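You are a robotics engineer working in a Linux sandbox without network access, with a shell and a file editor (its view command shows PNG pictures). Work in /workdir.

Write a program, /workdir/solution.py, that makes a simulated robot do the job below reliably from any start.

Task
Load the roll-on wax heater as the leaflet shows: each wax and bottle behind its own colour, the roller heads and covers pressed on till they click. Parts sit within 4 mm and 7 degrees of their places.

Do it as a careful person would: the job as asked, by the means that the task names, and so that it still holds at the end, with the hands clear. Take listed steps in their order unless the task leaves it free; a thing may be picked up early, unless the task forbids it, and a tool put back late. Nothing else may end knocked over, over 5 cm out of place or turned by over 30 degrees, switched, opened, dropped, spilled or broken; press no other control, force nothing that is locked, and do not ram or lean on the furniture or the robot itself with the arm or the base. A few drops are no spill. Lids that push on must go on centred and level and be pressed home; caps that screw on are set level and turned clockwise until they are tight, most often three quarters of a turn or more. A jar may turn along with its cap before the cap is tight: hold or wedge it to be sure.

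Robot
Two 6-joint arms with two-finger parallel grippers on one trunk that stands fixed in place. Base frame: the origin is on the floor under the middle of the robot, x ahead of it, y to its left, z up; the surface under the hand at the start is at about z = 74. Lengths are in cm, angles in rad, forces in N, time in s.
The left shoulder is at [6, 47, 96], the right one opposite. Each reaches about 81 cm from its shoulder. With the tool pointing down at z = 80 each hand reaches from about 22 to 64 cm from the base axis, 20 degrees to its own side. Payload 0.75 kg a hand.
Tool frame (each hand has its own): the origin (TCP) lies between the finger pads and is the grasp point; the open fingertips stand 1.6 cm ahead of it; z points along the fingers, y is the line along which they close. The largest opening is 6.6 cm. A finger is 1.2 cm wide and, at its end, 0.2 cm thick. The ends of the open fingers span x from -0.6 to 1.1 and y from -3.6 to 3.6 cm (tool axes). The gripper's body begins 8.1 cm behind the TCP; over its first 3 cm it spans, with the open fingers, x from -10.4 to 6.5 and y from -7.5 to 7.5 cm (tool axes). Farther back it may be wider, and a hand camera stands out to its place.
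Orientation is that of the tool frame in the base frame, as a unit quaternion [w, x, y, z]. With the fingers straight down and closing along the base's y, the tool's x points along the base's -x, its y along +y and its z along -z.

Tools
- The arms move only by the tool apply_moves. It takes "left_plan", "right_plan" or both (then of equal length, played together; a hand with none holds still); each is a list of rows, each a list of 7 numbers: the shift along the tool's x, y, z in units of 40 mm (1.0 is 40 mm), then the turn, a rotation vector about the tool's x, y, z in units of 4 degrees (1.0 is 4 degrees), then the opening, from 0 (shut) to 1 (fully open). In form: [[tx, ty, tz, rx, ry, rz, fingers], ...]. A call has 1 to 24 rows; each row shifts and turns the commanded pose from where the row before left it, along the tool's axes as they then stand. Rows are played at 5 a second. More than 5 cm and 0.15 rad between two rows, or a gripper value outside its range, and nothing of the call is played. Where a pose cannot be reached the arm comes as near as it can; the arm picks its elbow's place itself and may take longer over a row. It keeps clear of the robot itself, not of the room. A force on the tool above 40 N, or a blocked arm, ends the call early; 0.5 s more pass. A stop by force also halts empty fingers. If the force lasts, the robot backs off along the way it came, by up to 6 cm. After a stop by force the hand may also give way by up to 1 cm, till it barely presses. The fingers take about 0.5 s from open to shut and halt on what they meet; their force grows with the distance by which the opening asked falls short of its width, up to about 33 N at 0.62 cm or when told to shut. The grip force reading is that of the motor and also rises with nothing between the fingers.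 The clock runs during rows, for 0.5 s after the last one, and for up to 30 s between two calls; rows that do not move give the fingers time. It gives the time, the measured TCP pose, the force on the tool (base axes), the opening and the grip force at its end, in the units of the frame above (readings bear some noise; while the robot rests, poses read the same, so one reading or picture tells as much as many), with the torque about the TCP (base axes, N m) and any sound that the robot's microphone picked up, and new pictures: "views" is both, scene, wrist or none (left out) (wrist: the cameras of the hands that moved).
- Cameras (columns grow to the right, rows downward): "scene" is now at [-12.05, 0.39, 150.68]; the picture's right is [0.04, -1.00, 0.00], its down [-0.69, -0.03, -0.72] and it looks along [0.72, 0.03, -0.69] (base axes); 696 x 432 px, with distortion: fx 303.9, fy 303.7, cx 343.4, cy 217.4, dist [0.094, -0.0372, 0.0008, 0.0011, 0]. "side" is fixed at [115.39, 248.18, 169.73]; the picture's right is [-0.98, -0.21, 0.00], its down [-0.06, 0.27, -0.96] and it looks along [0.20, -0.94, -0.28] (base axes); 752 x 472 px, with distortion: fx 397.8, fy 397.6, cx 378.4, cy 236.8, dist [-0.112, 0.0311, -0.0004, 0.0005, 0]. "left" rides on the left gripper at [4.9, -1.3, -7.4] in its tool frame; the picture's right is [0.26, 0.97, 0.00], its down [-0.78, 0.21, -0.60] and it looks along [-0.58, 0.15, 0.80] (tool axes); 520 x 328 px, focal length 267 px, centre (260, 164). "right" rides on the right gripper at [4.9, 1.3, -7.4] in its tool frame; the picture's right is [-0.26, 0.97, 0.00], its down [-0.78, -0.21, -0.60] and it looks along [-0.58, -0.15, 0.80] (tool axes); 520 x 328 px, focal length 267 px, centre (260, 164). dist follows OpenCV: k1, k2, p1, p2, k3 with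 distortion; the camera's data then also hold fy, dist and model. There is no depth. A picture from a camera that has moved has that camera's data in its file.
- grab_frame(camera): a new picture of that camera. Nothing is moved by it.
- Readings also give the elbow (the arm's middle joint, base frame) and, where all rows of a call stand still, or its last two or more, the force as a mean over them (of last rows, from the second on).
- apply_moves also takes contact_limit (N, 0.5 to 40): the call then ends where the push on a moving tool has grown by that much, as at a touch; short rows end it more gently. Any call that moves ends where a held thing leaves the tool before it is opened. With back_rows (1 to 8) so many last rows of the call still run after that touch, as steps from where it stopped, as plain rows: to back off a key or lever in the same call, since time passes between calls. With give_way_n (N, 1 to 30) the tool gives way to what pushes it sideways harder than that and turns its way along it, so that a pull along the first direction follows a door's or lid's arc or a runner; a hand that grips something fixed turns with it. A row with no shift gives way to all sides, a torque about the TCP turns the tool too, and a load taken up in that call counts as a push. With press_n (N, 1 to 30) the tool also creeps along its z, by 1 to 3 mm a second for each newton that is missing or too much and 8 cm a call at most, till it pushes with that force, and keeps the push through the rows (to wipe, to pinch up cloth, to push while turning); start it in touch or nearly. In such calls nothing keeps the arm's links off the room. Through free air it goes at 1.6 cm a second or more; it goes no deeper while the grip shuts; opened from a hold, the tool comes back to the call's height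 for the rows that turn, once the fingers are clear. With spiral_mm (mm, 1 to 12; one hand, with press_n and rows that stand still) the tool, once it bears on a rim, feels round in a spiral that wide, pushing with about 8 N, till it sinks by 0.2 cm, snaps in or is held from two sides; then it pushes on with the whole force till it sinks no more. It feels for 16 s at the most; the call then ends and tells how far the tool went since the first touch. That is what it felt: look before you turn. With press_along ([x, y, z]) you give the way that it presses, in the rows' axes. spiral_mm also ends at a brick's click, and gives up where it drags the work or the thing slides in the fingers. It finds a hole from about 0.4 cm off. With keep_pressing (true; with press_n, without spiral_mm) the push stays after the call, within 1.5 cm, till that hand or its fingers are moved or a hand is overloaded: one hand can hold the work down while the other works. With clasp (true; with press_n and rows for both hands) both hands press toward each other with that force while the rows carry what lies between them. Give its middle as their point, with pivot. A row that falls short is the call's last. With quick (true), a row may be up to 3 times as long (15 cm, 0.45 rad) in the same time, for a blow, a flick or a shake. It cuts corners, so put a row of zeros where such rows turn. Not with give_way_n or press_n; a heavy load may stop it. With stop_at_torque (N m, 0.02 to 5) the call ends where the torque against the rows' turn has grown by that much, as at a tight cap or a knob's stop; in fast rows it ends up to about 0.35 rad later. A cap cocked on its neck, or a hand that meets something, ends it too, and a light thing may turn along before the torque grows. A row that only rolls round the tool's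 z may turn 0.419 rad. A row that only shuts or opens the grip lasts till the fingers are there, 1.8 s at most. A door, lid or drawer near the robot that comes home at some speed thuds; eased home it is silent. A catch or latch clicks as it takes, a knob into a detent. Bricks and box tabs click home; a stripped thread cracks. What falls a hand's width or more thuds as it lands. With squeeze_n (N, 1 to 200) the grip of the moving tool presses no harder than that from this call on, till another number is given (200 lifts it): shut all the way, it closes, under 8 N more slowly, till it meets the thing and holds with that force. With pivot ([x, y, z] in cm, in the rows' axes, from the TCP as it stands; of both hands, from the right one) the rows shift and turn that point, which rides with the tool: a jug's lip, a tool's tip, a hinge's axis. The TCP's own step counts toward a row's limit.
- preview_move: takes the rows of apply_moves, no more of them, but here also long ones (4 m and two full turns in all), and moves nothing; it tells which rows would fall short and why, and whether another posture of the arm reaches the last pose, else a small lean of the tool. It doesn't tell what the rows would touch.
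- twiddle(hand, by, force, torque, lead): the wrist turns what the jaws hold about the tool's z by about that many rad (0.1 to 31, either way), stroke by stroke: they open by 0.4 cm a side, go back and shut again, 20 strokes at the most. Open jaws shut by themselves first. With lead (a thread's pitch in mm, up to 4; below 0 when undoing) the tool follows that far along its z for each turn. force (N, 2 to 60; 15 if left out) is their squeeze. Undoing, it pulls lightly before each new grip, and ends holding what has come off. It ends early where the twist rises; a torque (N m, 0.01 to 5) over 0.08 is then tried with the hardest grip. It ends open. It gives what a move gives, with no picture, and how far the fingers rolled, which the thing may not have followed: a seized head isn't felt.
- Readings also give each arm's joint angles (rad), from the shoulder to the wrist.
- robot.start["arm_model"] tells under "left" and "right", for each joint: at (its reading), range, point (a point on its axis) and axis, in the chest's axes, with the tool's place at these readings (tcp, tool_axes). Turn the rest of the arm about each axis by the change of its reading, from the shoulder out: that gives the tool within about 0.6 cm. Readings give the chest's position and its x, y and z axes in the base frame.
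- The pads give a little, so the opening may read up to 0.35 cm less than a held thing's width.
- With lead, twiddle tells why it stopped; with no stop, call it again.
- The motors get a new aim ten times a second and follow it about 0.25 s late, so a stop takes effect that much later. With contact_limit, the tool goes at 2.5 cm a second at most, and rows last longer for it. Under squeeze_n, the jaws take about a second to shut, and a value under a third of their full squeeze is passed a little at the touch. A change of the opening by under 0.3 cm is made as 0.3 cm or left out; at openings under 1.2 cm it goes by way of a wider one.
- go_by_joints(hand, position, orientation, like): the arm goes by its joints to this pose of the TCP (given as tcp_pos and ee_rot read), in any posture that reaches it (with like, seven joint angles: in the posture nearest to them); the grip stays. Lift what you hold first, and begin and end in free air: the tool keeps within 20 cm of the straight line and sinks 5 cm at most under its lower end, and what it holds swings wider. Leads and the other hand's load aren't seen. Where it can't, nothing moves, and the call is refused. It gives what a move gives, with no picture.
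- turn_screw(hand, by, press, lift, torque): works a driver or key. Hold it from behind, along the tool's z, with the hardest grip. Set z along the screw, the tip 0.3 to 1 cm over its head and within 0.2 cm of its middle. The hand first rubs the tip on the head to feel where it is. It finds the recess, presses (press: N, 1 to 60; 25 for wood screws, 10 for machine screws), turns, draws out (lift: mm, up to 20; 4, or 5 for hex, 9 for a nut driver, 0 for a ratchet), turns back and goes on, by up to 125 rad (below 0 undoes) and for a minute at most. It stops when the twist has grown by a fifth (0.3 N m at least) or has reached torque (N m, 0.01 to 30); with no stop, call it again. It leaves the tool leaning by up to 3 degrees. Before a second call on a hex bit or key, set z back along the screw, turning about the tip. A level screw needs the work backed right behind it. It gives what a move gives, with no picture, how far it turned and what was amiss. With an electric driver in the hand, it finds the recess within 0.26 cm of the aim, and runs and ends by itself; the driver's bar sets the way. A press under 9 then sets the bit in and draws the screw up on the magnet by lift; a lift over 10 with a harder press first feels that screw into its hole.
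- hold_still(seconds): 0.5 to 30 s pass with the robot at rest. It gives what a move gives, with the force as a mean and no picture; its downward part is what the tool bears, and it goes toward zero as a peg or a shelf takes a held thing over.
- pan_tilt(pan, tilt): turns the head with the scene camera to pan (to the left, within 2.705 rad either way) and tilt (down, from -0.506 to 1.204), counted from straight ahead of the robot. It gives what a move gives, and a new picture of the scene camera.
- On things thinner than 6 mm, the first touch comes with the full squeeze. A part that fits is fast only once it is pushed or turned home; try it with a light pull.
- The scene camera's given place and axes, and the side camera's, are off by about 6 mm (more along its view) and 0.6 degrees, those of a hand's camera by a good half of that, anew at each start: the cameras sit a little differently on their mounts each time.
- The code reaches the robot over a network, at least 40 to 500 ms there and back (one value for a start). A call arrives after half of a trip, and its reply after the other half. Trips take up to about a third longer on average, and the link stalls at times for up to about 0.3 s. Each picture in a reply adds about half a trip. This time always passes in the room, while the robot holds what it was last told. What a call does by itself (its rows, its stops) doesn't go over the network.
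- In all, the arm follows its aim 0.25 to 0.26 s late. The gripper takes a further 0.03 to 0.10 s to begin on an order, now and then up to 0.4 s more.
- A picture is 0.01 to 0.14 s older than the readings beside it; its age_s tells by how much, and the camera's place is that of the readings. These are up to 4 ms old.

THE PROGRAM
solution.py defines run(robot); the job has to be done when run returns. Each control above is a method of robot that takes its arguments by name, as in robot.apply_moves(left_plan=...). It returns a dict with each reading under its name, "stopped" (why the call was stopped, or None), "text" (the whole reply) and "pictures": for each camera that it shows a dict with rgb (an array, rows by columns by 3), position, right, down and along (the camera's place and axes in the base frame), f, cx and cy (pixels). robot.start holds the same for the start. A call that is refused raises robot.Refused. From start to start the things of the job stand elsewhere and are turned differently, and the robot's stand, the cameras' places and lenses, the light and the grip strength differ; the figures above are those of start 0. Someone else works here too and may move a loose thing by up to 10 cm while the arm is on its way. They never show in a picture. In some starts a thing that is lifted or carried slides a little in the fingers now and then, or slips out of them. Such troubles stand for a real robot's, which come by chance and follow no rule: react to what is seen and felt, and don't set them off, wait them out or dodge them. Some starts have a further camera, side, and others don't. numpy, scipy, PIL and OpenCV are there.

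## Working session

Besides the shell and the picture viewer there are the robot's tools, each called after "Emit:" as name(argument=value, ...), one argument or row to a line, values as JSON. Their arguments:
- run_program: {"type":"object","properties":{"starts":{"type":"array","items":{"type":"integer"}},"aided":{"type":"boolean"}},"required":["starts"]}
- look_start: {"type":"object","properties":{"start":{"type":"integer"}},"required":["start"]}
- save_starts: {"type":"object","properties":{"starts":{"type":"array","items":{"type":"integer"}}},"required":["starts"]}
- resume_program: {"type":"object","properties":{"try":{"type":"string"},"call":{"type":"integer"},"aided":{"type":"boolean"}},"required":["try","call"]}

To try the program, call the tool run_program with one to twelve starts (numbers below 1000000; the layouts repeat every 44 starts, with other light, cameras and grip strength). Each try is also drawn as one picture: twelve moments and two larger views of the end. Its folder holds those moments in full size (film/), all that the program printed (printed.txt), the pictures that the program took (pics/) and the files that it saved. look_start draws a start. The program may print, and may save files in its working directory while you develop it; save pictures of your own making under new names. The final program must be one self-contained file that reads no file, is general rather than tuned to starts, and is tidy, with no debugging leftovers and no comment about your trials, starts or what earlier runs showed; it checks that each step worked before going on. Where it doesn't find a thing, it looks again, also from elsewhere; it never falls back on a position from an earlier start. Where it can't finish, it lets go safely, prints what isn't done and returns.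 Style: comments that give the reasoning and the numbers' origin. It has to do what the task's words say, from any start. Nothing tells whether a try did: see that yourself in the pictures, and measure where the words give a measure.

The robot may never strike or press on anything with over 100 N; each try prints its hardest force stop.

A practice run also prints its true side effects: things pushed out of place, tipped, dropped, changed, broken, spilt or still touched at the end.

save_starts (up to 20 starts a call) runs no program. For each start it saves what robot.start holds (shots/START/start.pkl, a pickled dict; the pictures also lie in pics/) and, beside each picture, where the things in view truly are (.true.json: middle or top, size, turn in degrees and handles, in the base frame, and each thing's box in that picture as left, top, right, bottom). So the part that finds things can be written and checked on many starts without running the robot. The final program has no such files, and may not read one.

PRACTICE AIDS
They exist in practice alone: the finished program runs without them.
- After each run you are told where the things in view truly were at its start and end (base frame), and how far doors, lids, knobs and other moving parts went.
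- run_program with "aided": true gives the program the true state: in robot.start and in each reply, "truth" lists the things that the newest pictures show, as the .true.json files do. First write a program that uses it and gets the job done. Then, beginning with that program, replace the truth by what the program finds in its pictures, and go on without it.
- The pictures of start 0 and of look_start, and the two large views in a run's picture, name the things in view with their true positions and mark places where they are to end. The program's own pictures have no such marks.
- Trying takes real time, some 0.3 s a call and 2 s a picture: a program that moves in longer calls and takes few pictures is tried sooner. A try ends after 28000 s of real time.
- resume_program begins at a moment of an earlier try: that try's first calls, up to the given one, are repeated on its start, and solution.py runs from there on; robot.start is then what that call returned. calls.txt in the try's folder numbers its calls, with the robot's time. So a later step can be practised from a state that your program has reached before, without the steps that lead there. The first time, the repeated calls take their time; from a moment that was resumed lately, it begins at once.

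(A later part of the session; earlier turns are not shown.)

```bash
cd /workdir && ls && ls src tmp runs && cat build.sh && wc -l src/* && cat src/a_geom.py src/b_shapes.py src/b_parts.py
```

```text
__pycache__
build.sh
pics
runs
shots
solution.py
src
start0
tmp
runs:
003_start0
004_start0
005_start0
006_start0
007_start0
008_start1
008_start11
008_start14
008_start20
008_start3
008_start30
008_start32
008_start34
008_start5
008_start8

src:
a_geom.py
b_parts.py
b_shapes.py
c_seek.py
c_view.py
d_arm.py
e_eye.py

tmp:
a.png
b.png
cal.py
dev.py
fing.py
fing2.py
fing3.py
kin.py
lib0.py
m.png
models.py
mont.py
plat.py
rect.py
show.py
spy.py
stiff.py
t1.py
t2.py
t3.py
tw.pkl
x2.py
x3.py
x4.py
#!/bin/bash
# usage: build.sh extra files...
cd /workdir; cat src/a_geom.py src/b_shapes.py src/b_parts.py src/c_view.py src/c_seek.py src/d_arm.py src/e_eye.py "$@" > solution.py; python3 -m py_compile solution.py
   71 src/a_geom.py
  131 src/b_parts.py
  110 src/b_shapes.py
   35 src/c_seek.py
  316 src/c_view.py
  179 src/d_arm.py
   49 src/e_eye.py
  891 total
import copy
import itertools
from functools import cached_property

import cv2
import numpy as np
from scipy.spatial.transform import Rotation

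# ---------------------------------------------------------------- geometry
# Lengths are cm and angles degrees unless a name or comment says otherwise.
EX, EY, EZ = np.eye(3)


def unit(v):
    return v / np.maximum(np.linalg.norm(v, axis=-1, keepdims=True), 1e-12)


def turn(axis, degrees):
    return Rotation.from_rotvec(np.radians(degrees) * unit(np.asarray(axis, float))).as_matrix()


def rotvec(R):
    return Rotation.from_matrix(R).as_rotvec()


def wrap(degrees, period=360.0):
    return (degrees + period / 2) % period - period / 2


class Pose:
    """A rigid placement: rotation matrix R and position p."""

    def __init__(self, p=(0, 0, 0), R=np.eye(3)):
        self.p, self.R = np.array(p, float), np.array(R, float)

    def __mul__(self, other):
        return Pose(self.p + self.R @ other.p, self.R @ other.R)

    def inverse(self):
        return Pose(-self.R.T @ self.p, self.R.T)

    def carry(self, points):
        return np.asarray(points, float) @ self.R.T + self.p

    def shifted(self, shift):
        return Pose(self.p + shift, self.R)

    def moved(self, twist):
        """Turned about its own origin by twist[:3] (rad), shifted by twist[3:]; base axes."""
        return Pose(self.p + twist[3:], Rotation.from_rotvec(twist[:3]).as_matrix() @ self.R)

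    def twist_from(self, other):
        return np.r_[rotvec(self.R @ other.R.T), self.p - other.p]

    @property
    def yaw(self):
        return np.degrees(np.arctan2(self.R[1, 0], self.R[0, 0]))

    @property
    def lean(self):
        return np.degrees(np.arccos(np.clip(self.R[2, 2], -1, 1)))


def standing(x, y, z, yaw):
    return Pose((x, y, z), turn(EZ, yaw))


def sigmas(lean, yaw, across, height):
    """Standard deviations of a twist from those of lean, yaw (degrees), place and height."""
    return np.r_[np.radians([lean, lean, yaw]), across, across, height]


# ------------------------------------------------------------------ shapes
COLOURS = ("blue", "honey", "rose", "aloe", "purple", "pale", "lilac")


class Shape:
    """What a thing shows to a camera: its edges, and the convex blocks that hide what is behind.

    The origin is the middle of the foot, x runs along the length and z is up. Each edge sample
    has a direction and a contrast: +1 where the side given by `side` is the brighter one, -1
    where it is the darker one, 0 where that depends on light and background."""

    def __init__(self, size, clear=False, hand=False, spacing=0.6):
        self.samples, self.blocks, self.rods, self.spots = [], [], [], []
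        self.size, self.clear, self.hand, self.spacing = np.array(size, float), clear, hand, spacing

    def line(self, a, b, side=(0, 0, 0), contrast=0, weight=1.0, margin=0.25):
        a, b = np.array(a, float), np.array(b, float)
        length = np.linalg.norm(b - a)
        count = max(1, int(round((length - 2 * margin) / self.spacing)))
        for s in margin + (np.arange(count) + 0.5) / count * (length - 2 * margin):
            self.samples.append(np.r_[a + (b - a) * s / length, (b - a) / length, side, contrast, weight])

    def rectangle(self, size, z, at=(0, 0), **edge):
        corners = [np.array([at[0] + i * size[0] / 2, at[1] + j * size[1] / 2, z])
                   for i, j in ((-1, -1), (1, -1), (1, 1), (-1, 1))]
        for a, b in zip(corners, corners[1:] + corners[:1]):
            self.line(a, b, side=np.cross(EZ, unit(b - a)), **edge)

    def uprights(self, size, low, high, at=(0, 0), **edge):
        for i in (-1, 1):
            for j in (-1, 1):
                x, y = at[0] + i * size[0] / 2, at[1] + j * size[1] / 2
                self.line((x, y, low), (x, y, high), **edge)

    def circle(self, radius, z, at=(0, 0), contrast=0, weight=1.0):
        for a in np.linspace(0, 2 * np.pi, int(2 * np.pi * radius / self.spacing), endpoint=False):
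            out = np.array([np.cos(a), np.sin(a), 0])
            self.samples.append(np.r_[(*at, z) + radius * out, np.cross(EZ, out), -out, contrast, weight])

    def block(self, size, low, high, at=(0, 0)):
        self.blocks.append((at[0], at[1], size[0] / 2, size[1] / 2, low, high, False))

    def rod(self, a, b, radius):
        self.rods.append((np.array(a, float), np.array(b, float), radius))

    def cylinder(self, radius, low, high, at=(0, 0)):
        self.rod((*at, low), (*at, high), radius)
        self.blocks.append((at[0], at[1], radius, radius, low, high, True))

    def paint(self, colour, xs, ys, zs):
        """Marks a grid of points on the surface as having this colour."""
        self.spots += [(x, y, z, COLOURS.index(colour)) for x in xs for y in ys for z in zs]

    def box(self, size, low, high, at=(0, 0), **edge):
        self.block(size, low, high, at)
        self.rectangle(size, low, at, **edge)
        self.rectangle(size, high, at, **edge)
        self.uprights(size, low, high, at, **edge)

    def walls(self, outer, inner, low, high, at=(0, 0)):
        for s in (-1, 1):
            self.block(((outer[0] - inner[0]) / 2, outer[1]), low, high,
                       (at[0] + s * (outer[0] + inner[0]) / 4, at[1]))
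            self.block((outer[0], (outer[1] - inner[1]) / 2), low, high,
                       (at[0], at[1] + s * (outer[1] + inner[1]) / 4))

    def finish(self):
        self.samples = np.array(self.samples, float).reshape(-1, 11)
        self.blocks = np.array(self.blocks, float).reshape(-1, 7)
        self.spots = np.array(self.spots, float).reshape(-1, 4)
        return self

    def edges(self, eye):
        """The edge samples, with the outlines of round parts as seen from `eye` (own axes)."""
        rows = [self.samples]
        for a, b, radius in self.rods:
            axis = unit(b - a)
            towards = eye - a - axis * (axis @ (eye - a))
            cos = min(radius / max(np.linalg.norm(towards), 1e-6), 1)
            steps = np.arange(0.4, np.linalg.norm(b - a) - 0.3, self.spacing)[:, None]
            for s in (-1, 1):
                out = cos * unit(towards) + s * np.sqrt(1 - cos ** 2) * np.cross(axis, unit(towards))
                rows.append(np.c_[a + radius * out + steps * axis,
                                  np.tile(np.r_[axis, -out, 0, 1], (len(steps), 1))])
        return np.vstack(rows)

    def hides(self, eye, points):
        """Which points lie behind a block as seen from `eye` (all in own axes).

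        The blocks count 0.3 mm smaller, so that a point on a near edge is not hidden by them."""
        hidden = np.zeros(len(points), bool)
        if not len(self.blocks) or not len(points):
            return hidden
        b = self.blocks
        ray = points - eye
        ray = np.where(np.abs(ray) < 1e-9, 1e-9, ray)[:, None]
        low = np.c_[b[:, :2] - b[:, 2:4], b[:, 4]] + 0.03
        high = np.c_[b[:, :2] + b[:, 2:4], b[:, 5]] - 0.03
        t0, t1 = (low - eye) / ray, (high - eye) / ray
        enter, leave = np.minimum(t0, t1).max(2), np.maximum(t0, t1).min(2)
        for k in np.flatnonzero(b[:, 6]):
            d, o = ray[:, 0, :2], eye[:2] - b[k, :2]
            a, mid = (d * d).sum(1), -d @ o
            square = mid ** 2 - a * (o @ o - (b[k, 2] - 0.03) ** 2)
            root = np.sqrt(np.maximum(square, 0))
            enter[:, k] = np.maximum(enter[:, k], (mid - root) / a)
            leave[:, k] = np.where(square > 0, np.minimum(leave[:, k], (mid + root) / a), -1)
        return ((enter < leave) & (enter < 1) & (leave > 0)).any(1)



# ------------------------------------------------------------------- parts
# All sizes were measured by fitting these models to close pictures from the hand cameras.
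TABLE, TRAY = 74.0, 74.4
WAXES = ("honey", "rose", "aloe")
PLATE, RIM = 1.35, 3.35
SOCKETS = {"honey": (-8.0, 0.76), "rose": (0.0, 0.76), "aloe": (8.0, 0.76)}
RINGS = {"blue": (-14.6, 0.76), "purple": (14.6, 0.76)}


def dock_shape():
    s = Shape((34.5, 9.8, RIM))
    s.block((34.2, 9.5), 0, PLATE - 0.1)
    s.rectangle((34.4, 9.7), PLATE - 0.1, contrast=1, weight=0.3, margin=0.8)
    outer, inner, chamfer = (7.57, 4.92), (6.56, 3.97), (6.96, 4.25)
    for colour, at in SOCKETS.items():
        s.walls(outer, inner, PLATE, RIM - 0.25, at)
        s.walls(outer, chamfer, PLATE, RIM, at)
        s.rectangle(outer, PLATE, at, contrast=-1)
        s.rectangle(outer, RIM, at, weight=0.7)
        s.uprights(outer, PLATE, RIM, at, weight=0.7)
        s.rectangle(inner, PLATE, at, contrast=1)
        s.rectangle(chamfer, RIM, at, weight=0.3)
        s.rectangle((6.57, 2.18), PLATE, (at[0], -3.2), margin=0.4)
        s.paint(colour, at[0] + np.linspace(-2.8, 2.8, 5), (-4.0, -2.4), [PLATE])
    for colour, at in RINGS.items():
        s.cylinder(2.03, PLATE, RIM, at)
        s.circle(2.03, PLATE, at, contrast=-1)
        s.circle(2.03, RIM, at, weight=0.7)
        s.rectangle((3.56, 2.18), PLATE, (at[0], -3.2), margin=0.4)
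        s.paint(colour, at[0] + np.array([-1.4, -1.2, 1.2, 1.4]), (-3.8, -2.6), [PLATE])
    return s.finish()


def piece_shape():
    s = Shape((6.4, 3.8, 8.5))
    s.box((6.4, 3.8), 0, 7.8)
    s.box((5.8, 3.16), 7.8, 8.5, weight=0.7)
    s.rectangle((5.5, 2.86), 8.5, weight=0.3)
    for y in (-1.9, 1.9):
        for k in (-1, 1):
            s.line((k * 0.89, y, 4.9), (k * 0.89, y, 5.9), side=(k, 0, 0), contrast=1, margin=0)
    s.paint("purple", (-2.4, 2.4), (-1.9, 1.9), (2.6, 4.8, 7))
    s.paint("purple", (-3.2, 3.2), (-1, 1), (2.6, 4.8, 7))
    return s.finish()


def cartridge_shape(colour):
    s = Shape((5.0, 2.4, 10.6))
    s.box((5.0, 2.4), 0, 9.8)
    s.box((4.2, 1.56), 9.8, 10.42, weight=0.5)
    s.rectangle((4.09, 1.24), 10.6, weight=0.5)
    s.block((4.09, 1.24), 10.42, 10.6)
    for y in (-1.2, 1.2):
        for k, z in ((-1, 2.6), (1, 7.45)):
            s.line((k * 2.03, y, 2.6), (k * 2.03, y, 7.45), side=(-k, 0, 0), contrast=1)
            s.line((-2.03, y, z), (2.03, y, z), side=(0, 0, -k), contrast=1)
    s.paint(colour, (-1.8, 0, 1.8), (-1.2, 1.2), (0.7, 8, 9.3))
    s.paint(colour, (-2.5, 2.5), (-0.6, 0.6), (1, 5, 9))
    s.paint(colour, (-1.5, 0, 1.5), [0], [10.6])
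    return s.finish()


def head_shape():
    s = Shape((5.0, 2.4, 2.8))
    s.box((5.0, 2.4), 0, 1.38)
    s.rod((-2.2, 0, 2.14), (2.2, 0, 2.14), 0.66)
    s.block((4.6, 0.9), 1.38, 2.6)
    for x in (-2.5, 2.5):
        s.block((0.25, 1.38), 1.38, 2.68, (x * 0.95, 0))
        s.line((x, -0.69, 2.68), (x, 0.69, 2.68))
        for y in (-0.69, 0.69):
            s.line((x, y, 1.38), (x, y, 2.68))
    s.paint("pale", (-1.8, 0, 1.8), (-1.2, 1.2), [0.7])
    s.paint("pale", (-1.8, 0, 1.8), [0], [2.7])
    return s.finish()


def cover_shape():
    s = Shape((6.4, 3.8, 5.85), clear=True)
    s.box((6.4, 3.8), 0, 5.85)
    s.paint("lilac", (-2.4, 0, 2.4), (-1.2, 1.2), [5.85])
    s.paint("lilac", (-2.4, 2.4), (-1.9, 1.9), (1, 4))
    s.paint("lilac", (-3.2, 3.2), [0], (1, 4))
    return s.finish()


def bottle_shape(colour):
    s = Shape((3.2, 3.2, 9.45))
    s.cylinder(1.62, 0, 6.6)
    s.block((2, 2), 6.6, 7.5)
    s.cylinder(1.15, 7.5, 9.4)
    for radius, z in ((1.15, 9.4), (1.15, 7.5), (1.62, 1.4)):
        s.circle(radius, z)
    s.circle(1.52, 0.05, weight=0.5)
    s.paint(colour, (-1.62, 1.62), [0], (2.5, 4, 6))
    s.paint(colour, [0], (-1.62, 1.62), (2.5, 4, 6))
    s.paint("pale", (-0.5, 0.5), (-0.5, 0.5), [9.4])
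    return s.finish()


def finger_corners(width, side, z):
    """The section of a finger at the tool's z: it is a wedge that widens toward the hand."""
    back = 1.7 - z
    return [(x, side * (width / 2 + y), z)
            for x in (-0.35 - 0.2 * back, 1.05 + 0.25 * back) for y in (0, 0.25 + 0.22 * back)]


def gripper_shape(width):
    """The hand as blocks: fingers in steps, their rail, the brackets across it, the motor."""
    s = Shape((0, 0, 0), hand=True)
    for side in (-1, 1):
        for low, high in ((0.2, 1.7), (-1.5, 0.2), (-3.5, -1.5), (-5.7, -3.5), (-8.1, -5.7)):
            corners = np.array(finger_corners(width, side, low))[:, :2]
            s.block(np.ptp(corners, axis=0), low, high, corners.mean(0))
    s.block((6.4, 15), -11.1, -8.1)
    s.block((16.9, 5.4), -12.5, -8.1, (-1.95, 0))
    s.block((7.5, 7.5), -20, -11.1)
    return s.finish()


def finger_outline():
    """The edges of the open fingers as their own camera sees them against a lighter ground."""
    s = Shape((0, 0, 0), spacing=0.25)
    for k in (-1, 1):
        near, far = (0.96, k * 3.22, 1.41), (-0.23, k * 3.33, 1.71)
        s.line(near, far, side=(0, k, 0), contrast=-1, margin=0.1)
        s.line(far, (-1.09, k * 3.33, -3.5), side=(0, k, 0), contrast=-1, margin=0.1)
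        s.line(near, (2.31, k * 4.67, -3.95), side=(-1, 0, 0), contrast=-1, margin=0.1)
    return s.finish()
```

```bash
cd /workdir && cat src/c_view.py src/c_seek.py
```

```text
# ------------------------------------------------------------------ vision
# Middle and half width of the hues (degrees) of the first five COLOURS, measured on the parts.
HUES = ((205, 22), (42, 17), (335, 22), (105, 30), (270, 24))


class View:
    """One picture. `frame` is the tool (or head camera) it was taken from; a fit corrects it."""

    def __init__(self, picture, frame, spread, mask=None):
        self.rgb = picture["rgb"]
        self.image = self.rgb.astype(np.float32)
        self.height, self.width = self.rgb.shape[:2]
        self.focal = np.array([picture["f"], picture.get("fy", picture["f"])])
        # The given centre counts from the picture's corner, an array's index from a pixel's middle.
        self.centre = np.array([picture["cx"], picture["cy"]]) - 0.5
        self.dist = np.array(picture.get("dist", np.zeros(5)), float)
        axes = Rotation.from_matrix(np.array([picture[k] for k in ("right", "down", "along")]).T)
        self.read = frame
        self.mount = frame.inverse() * Pose(picture["position"], axes.as_matrix())
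        self.frame = self.prior = frame
        self.spread, self.reductions = spread, {}
        self.free = np.ones((self.height, self.width), bool) if mask is None else mask

    @property
    def camera(self):
        return self.frame * self.mount

    @property
    def inner(self):
        """The free pixels without the picture's border, which stands for all that lies outside."""
        return np.pad(self.free[1:-1, 1:-1], 1)

    def reduced(self, distance):
        """This view with pixels of about 1.5 mm at that distance, if its own are much finer."""
        k = int(np.clip(round(0.15 * self.focal[0] / distance), 1, 3))
        if k not in self.reductions:
            small = copy.copy(self)
            small.__dict__.pop("edge_maps", None), small.__dict__.pop("colour_maps", None)
            small.height, small.width = self.height // k, self.width // k
            small.image = cv2.resize(self.image[:small.height * k, :small.width * k],
                                     (small.width, small.height), interpolation=cv2.INTER_AREA)
            small.free = self.free[k // 2::k, k // 2::k][:small.height, :small.width]
            small.focal, small.centre = self.focal / k, (self.centre + 0.5) / k - 0.5
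            self.reductions[k] = small
        self.reductions[k].frame = self.frame
        return self.reductions[k]

    def project(self, points):
        """Pixels and depths of points in the base frame."""
        local = self.camera.inverse().carry(points)
        xy = local[..., :2] / np.maximum(local[..., 2:], 0.1)
        if self.dist.any():
            k1, k2, p1, p2, k3 = self.dist[:5]
            x, y = xy[..., 0], xy[..., 1]
            r2 = np.minimum(x * x + y * y, 2.5)
            scale = 1 + r2 * (k1 + r2 * (k2 + r2 * k3))
            xy = np.stack([x * scale + 2 * p1 * x * y + p2 * (r2 + 2 * x * x),
                           y * scale + p1 * (r2 + 2 * y * y) + 2 * p2 * x * y], -1)
        return xy * self.focal + self.centre, local[..., 2]

    def slopes(self, points):
        """How the pixels change with the points: one 2 x 3 matrix each."""
        pixels, _ = self.project(points)
        return np.stack([self.project(points + 0.01 * e)[0] - pixels for e in np.eye(3)], -1) / 0.01

    def ground(self, pixels, z):
        """Where the rays of these pixels meet the level z."""
        flat = (np.asarray(pixels, float).reshape(-1, 1, 2) - self.centre) / self.focal
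        xy = cv2.undistortPoints(flat, np.eye(3), self.dist).reshape(-1, 2)
        camera = self.camera
        rays = np.c_[xy, np.ones(len(xy))] @ camera.R.T
        return camera.p + rays * ((z - camera.p[2]) / rays[:, 2:])

    def sees(self, pixels, depth, margin=3):
        """Which projected points are inside the picture and clear of the hand's own fingers."""
        x, y = np.round(pixels[..., 0]).astype(int), np.round(pixels[..., 1]).astype(int)
        inside = (depth > 2) & (x >= margin) & (y >= margin) \
            & (x < self.width - margin) & (y < self.height - margin)
        return inside & self.free[np.clip(y, 0, self.height - 1), np.clip(x, 0, self.width - 1)]

    @cached_property
    def edge_maps(self):
        """For each of 16 directions, how much like an edge across it each pixel's surroundings are."""
        smooth = cv2.GaussianBlur(self.image, (0, 0), 0.9)
        gx, gy = (cv2.Sobel(smooth, cv2.CV_32F, dx, 1 - dx) / 8 for dx in (1, 0))
        xx, yy, xy = (cv2.GaussianBlur(m.mean(2), (0, 0), 0.7) for m in (gx * gx, gy * gy, gx * gy))
        strength = np.hypot(xx - yy, 2 * xy)
        angle = 0.5 * np.arctan2(2 * xy, xx - yy)
        # Strong and faint edges count alike from 3 grey levels a pixel on; only ridges count.
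        ridge = strength / np.maximum(cv2.dilate(strength, np.ones((3, 3), np.uint8)), 1e-3)
        edge = strength / (strength + 3.0 ** 2) * ridge ** 2
        maps = []
        for k in range(16):
            match = edge * np.cos(angle - k * np.pi / 16) ** 24
            match = cv2.GaussianBlur(cv2.dilate(match, np.ones((3, 3), np.uint8)), (0, 0), 1.2)
            # Print and clutter have edges everywhere, which is no evidence of this one.
            maps.append(match - 0.7 * cv2.blur(match, (25, 25)))
        return np.array(maps) * self.inner

    @cached_property
    def colour_maps(self):
        """For each of COLOURS, how much like it each pixel is (0 to 1)."""
        smooth = cv2.GaussianBlur(self.image, (0, 0), 0.7)
        # The table and the fingers are grey and fill most of a picture: they give the colour cast.
        plain = smooth[::4, ::4].reshape(-1, 3) + 1
        plain = plain[(np.ptp(plain, axis=1) < 0.3 * plain.max(1)) & (plain.max(1) > 40) & (plain.max(1) < 235)]
        if len(plain):
            smooth = smooth / np.median(plain / plain.mean(1, keepdims=True), 0).astype(np.float32)
        hue, saturation, value = cv2.split(cv2.cvtColor(smooth, cv2.COLOR_RGB2HSV))
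        vivid = np.clip((saturation - 0.12) / 0.12, 0, 1) * np.clip((saturation * value - 10) / 10, 0, 1)
        maps = [vivid * np.clip((width - np.abs(wrap(hue - middle))) / 8 + 0.5, 0, 1) for middle, width in HUES]
        level = max(np.median(value), 50)
        maps.append((1 - vivid) * np.clip((value / level - 1.05) / 0.35, 0, 1))
        # The clear covers only tint what is behind them: green falls 2 to 15 % short of red and blue.
        red, green, blue = cv2.split(smooth)
        tint = ((red + blue) / 2 - green) / (value + 10)
        maps.append(np.clip(np.minimum(tint - 0.01, 0.2 - tint) / 0.025, 0, 1) * (blue > green))
        return np.array(maps, np.float32) * self.inner

    def sample(self, pixels, image=None):
        """Interpolated values at an array of pixels."""
        image = self.image if image is None else image
        flat = pixels.reshape(len(pixels), -1, 2).astype(np.float32)
        values = cv2.remap(image, flat[..., 0], flat[..., 1], cv2.INTER_CUBIC,
                           borderMode=cv2.BORDER_REPLICATE)
        return values.reshape(pixels.shape[:-1] + image.shape[2:])


class Body:
    """A shape with its present best pose, and how far that may be off (None: taken as it is)."""

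    def __init__(self, shape, pose, spread=None):
        self.shape, self.pose, self.prior, self.spread = shape, pose, pose, spread

    @property
    def middle(self):
        return self.pose.carry((0, 0, self.shape.size[2] / 2))


def in_sight(eye, points, owner, bodies):
    """Which points of `owner` no body hides. Clear plastic hides only its own far edges."""
    keep = np.ones(len(points), bool)
    for body in bodies:
        back = body.pose.inverse()
        # A hand hides nothing from its own camera beyond what that picture's mask covers.
        if (body is owner or not body.shape.clear) and not (body.shape.hand and np.linalg.norm(back.carry(eye)) < 11):
            keep[keep] = ~body.shape.hides(back.carry(eye), back.carry(points[keep]))
    return keep


class Trace:
    """The edges of one body that one view can see, and the picture's steps across them."""
    STEP = 0.5

    def __init__(self, view, body, bodies):
        self.view, self.body = view, body
        eye = view.camera.p
        rows = body.shape.edges(body.pose.inverse().carry(eye))
        points = body.pose.carry(rows[:, :3])
        keep = view.sees(*view.project(points))
        self.index = np.flatnonzero(keep)
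        rows, points = rows[keep], points[keep]
        keep = in_sight(eye, points, body, bodies)
        rows, points, self.index = rows[keep], points[keep], self.index[keep]
        slopes = view.slopes(points)
        along = np.einsum("nij,nj->ni", slopes, rows[:, 3:6] @ body.pose.R.T)
        side = np.einsum("nij,nj->ni", slopes, rows[:, 6:9] @ body.pose.R.T)
        self.local = rows[:, :3]
        self.pixels = view.project(points)[0]
        self.length = np.linalg.norm(along, axis=1) * body.shape.spacing
        self.along = unit(along)
        self.normal = self.along[:, ::-1] * (1, -1)
        self.contrast = rows[:, 9] * np.sign((side * self.normal).sum(1))
        # A sample that is foreshortened to a few pixels tells less than a long one.
        self.weight = rows[:, 10] * np.clip(self.length / 6, 0, 1)

    def __len__(self):
        return len(self.local)

    def search(self, reach):
        """Finds the steps of colour within `reach` pixels of each sample, to a part of a pixel."""
        offsets = np.arange(-reach - 1.5, reach + 1.51, self.STEP)
        taps = np.linspace(-0.5, 0.5, 5)[:, None] * np.clip(self.length, 3, 12)[:, None, None]
        grid = self.pixels[:, None, None] + taps[:, :, None] * self.along[:, None, None] \
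            + offsets[:, None] * self.normal[:, None, None]
        profile = self.view.sample(grid).mean(1)
        change = (profile[:, 3:] + profile[:, 2:-1] - profile[:, 1:-2] - profile[:, :-3]) / 2
        bright = change.mean(2)
        strength = np.sqrt((change ** 2).mean(2))
        left, mid, right = strength[:, :-2], strength[:, 1:-1], strength[:, 2:]
        peak = (mid > left) & (mid >= right) & (bright[:, 1:-1] * self.contrast[:, None] >= 0)
        between = 0.5 * (left - right) / np.minimum(left - 2 * mid + right, -1e-6)
        self.found = (offsets[2:-3] + self.STEP / 2) + self.STEP * np.clip(between, -0.5, 0.5)
        # Grain gives steps of some 3 grey levels; beside a strong step, a weak one is its halo.
        nearby = cv2.dilate(mid, np.ones((1, 11), np.uint8))
        self.belief = peak * mid ** 2 / (mid ** 2 + 7.0 ** 2) * (mid / np.maximum(nearby, 1e-3)) ** 2

    def misfit(self, blur):
        """For each sample: how far the likeliest step lies from the model's edge, and its worth."""
        points = self.body.pose.carry(self.local)
        at = ((self.view.project(points)[0] - self.pixels) * self.normal).sum(1)
        gap = self.found - at[:, None]
        odds = self.belief * np.exp(-0.5 * (gap / blur) ** 2)
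        total = odds.sum(1)
        return points, (odds * gap).sum(1) / np.maximum(total, 1e-9), total / (total + 0.15)


def fit(views, bodies, screens=(), blurs=(3, 2, 1.3, 0.8)):
    """Moves the views and the free bodies till the model's edges lie on the pictures' steps.

    Gauss-Newton on all twists at once, each held to its prior by its spread. `blurs` is how many
    pixels a step may lie off in each round; `screens` only hide.
    Leaves on each body `support`, the share of its visible edges found, and `doubt`, the standard
    deviations of its twist; returns the amount of edge found."""
    free = [b for b in bodies if b.spread is not None]
    slot = {id(x): slice(6 * k, 6 * k + 6) for k, x in enumerate(list(views) + free)}
    stiffness = np.concatenate([1 / x.spread ** 2 for x in list(views) + free])
    traces = []

    def add(view, body, points, slopes, gap, weight):
        J = np.zeros((len(gap), len(stiffness)))
        J[:, slot[id(view)]] = -np.c_[np.cross(points - view.frame.p, slopes), slopes]
        if body.spread is not None:
            J[:, slot[id(body)]] = np.c_[np.cross(points - body.pose.p, slopes), slopes]
        return J.T @ (J * weight[:, None]), J.T @ (weight * gap)

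    for blur in blurs:
        traces = [t for t in (Trace(v, b, [*bodies, *screens]) for v in views for b in bodies) if len(t)]
        for t in traces:
            t.search(2.5 * blur + 1)
        for _ in range(4):
            A = np.diag(stiffness)
            b = -stiffness * np.concatenate([v.frame.twist_from(v.prior) for v in views]
                                            + [x.pose.twist_from(x.prior) for x in free])
            terms = []
            for t in traces:
                points, gap, worth = t.misfit(blur)
                slopes = np.einsum("ni,nij->nj", t.normal, t.view.slopes(points))
                # Neighbouring samples err together, so each counts as if it were 1.5 blurs off.
                terms.append(add(t.view, t.body, points, slopes, gap, worth * t.weight / (1.5 * blur) ** 2))
            for dA, db in terms:
                A, b = A + dA, b + db
            step = np.linalg.solve(A, b)
            for v in views:
                v.frame = v.frame.moved(step[slot[id(v)]])
            for x in free:
                x.pose = x.pose.moved(step[slot[id(x)]])
    doubt = np.sqrt(np.diag(np.linalg.inv(A)))
    for x in list(views) + free:
        x.doubt = doubt[slot[id(x)]]
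    amount = 0.0
    for body in bodies:
        mine = [t for t in traces if t.body is body]
        found = sum((t.misfit(0.7)[2] * t.weight).sum() for t in mine)
        body.shown = sum(t.weight.sum() for t in mine)
        body.support = found / max(body.shown, 1e-9)
        amount += found
    return amount


def look_up(view, maps, rows, shifts):
    """The weighted mean of the maps at points (rows: point, map's number, weight), for each shift."""
    rows = rows[::1 + len(rows) // 200]
    pixels = view.project((rows[:, :3] + shifts[:, None]).astype(np.float32))[0]
    x = np.clip(pixels[..., 0] + 0.5, 0, view.width - 1).astype(int)
    y = np.clip(pixels[..., 1] + 0.5, 0, view.height - 1).astype(int)
    return maps[rows[:, 3].astype(int), y, x] @ rows[:, 4] / max(rows[:, 4].sum(), 3)


def scan(view, movers, bodies, shifts):
    """How well the picture shows the movers at each of these shifts: (edges, colours), 0 to 1.

    A sample that a shift takes out of sight counts as not found."""
    eye = view.camera.p
    edges, colours = [], []
    for body in movers:
        t = Trace(view, body, bodies)
        direction = np.round(np.arctan2(t.normal[:, 1], t.normal[:, 0]) * 16 / np.pi).astype(int) % 16
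        edges.append(np.c_[body.pose.carry(t.local), direction, t.weight])
        points = body.pose.carry(body.shape.spots[:, :3])
        keep = view.sees(*view.project(points)) & in_sight(eye, points, body, bodies)
        colours.append(np.c_[points, body.shape.spots[:, 3], np.ones(len(points))][keep])
    return (look_up(view, view.edge_maps, np.vstack(edges), shifts),
            look_up(view, view.colour_maps, np.vstack(colours), shifts))


def grid(u, v, reach, step):
    """Shifts along the directions u and v, on a disc."""
    ticks = np.arange(-int(reach / step), int(reach / step) + 1) * step
    a, b = (m.ravel() for m in np.meshgrid(ticks, ticks))
    keep = np.hypot(a, b) <= reach
    return a[keep, None] * u + b[keep, None] * v


def lock(view, bodies, screens=(), reach=2.0, rolls=(0, -2.5, 2.5, -5, 5), tries=2):
    """Corrects a view whose place is some cm and degrees off, against bodies taken as they are.

    `screens` only hide. Gives the share of the bodies' visible edges that the picture shows."""
    camera = view.camera
    fixed = [Body(b.shape, b.pose) for b in bodies]
    distance = min(np.linalg.norm(b.middle - camera.p) for b in bodies)
    guesses = []
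    for roll in rolls:
        view.frame = Pose(camera.p, turn(camera.R[:, 2], roll) @ camera.R) * view.mount.inverse()
        small = view.reduced(distance)
        shifts = grid(camera.R[:, 0], camera.R[:, 1], reach, 1.5 * distance / small.focal[0])
        edges, colours = scan(small, fixed, fixed + list(screens), shifts)
        best = np.argmax(edges + 0.5 * colours)
        guesses.append((edges[best] + 0.5 * colours[best], view.frame.shifted(-shifts[best])))
    results = []
    for _, view.frame in sorted(guesses, key=lambda g: -g[0])[:tries]:
        found = fit([view], fixed, screens, (3.5, 2.5, 1.6, 1.0))
        results.append((found, found / max(sum(b.shown for b in fixed), 5), view.frame))
    _, support, view.frame = max(results, key=lambda r: r[0])
    return support


def seeds(view, shape, centre, reach, count):
    """The likeliest places on the table for a shape of any yaw, by its colours alone."""
    spots = shape.spots[shape.spots[:, 2] >= 0.3 * shape.size[2]]
    rows = np.c_[spots[:, :2] * 0.3, spots[:, 2:], np.ones(len(spots))] + (*centre, 0, 0)
    shifts = grid(EX, EY, reach, 0.8)
    scores = look_up(view, view.colour_maps, rows, shifts)
    places = []
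    while len(places) < count and scores.max() > 0.2:
        best = shifts[np.argmax(scores)]
        places.append(centre + best)
        scores[np.linalg.norm(shifts - best, axis=1) < 2.8] = 0
    return places


def seek(view, shape, place, reach, yaws, screens):
    """The best standing pose of a shape within `reach` of a place, as a fitted body with a score."""
    distance = np.linalg.norm(place + (0, 0, shape.size[2] / 2) - view.camera.p)
    small = view.reduced(distance)
    shifts = grid(EX, EY, reach, 1.5 * distance / small.focal[0])
    guesses = []
    for yaw in yaws:
        body = Body(shape, standing(*place, yaw), sigmas(0.7, 8, 1.0, 0.1))
        edges, colours = scan(small, [body], [body, *screens], shifts)
        best = np.argmax(edges + 0.6 * colours)
        body.pose = body.prior = body.pose.shifted(shifts[best])
        guesses.append((edges[best] + 0.6 * colours[best], body))
    body = max(guesses, key=lambda g: g[0])[1]
    still = copy.copy(view)
    still.prior, still.spread = view.frame, sigmas(0.01, 0.01, 0.01, 0.01)
    fit([still], [body], screens, (2.5, 1.6, 1.0) if small.width == view.width else (4, 2.5, 1.6, 1.0))
    body.edges, body.colours = (s[0] for s in scan(small, [body], [body, *screens], np.zeros((1, 3))))
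    body.score = body.edges + 0.6 * body.colours
    return body
```

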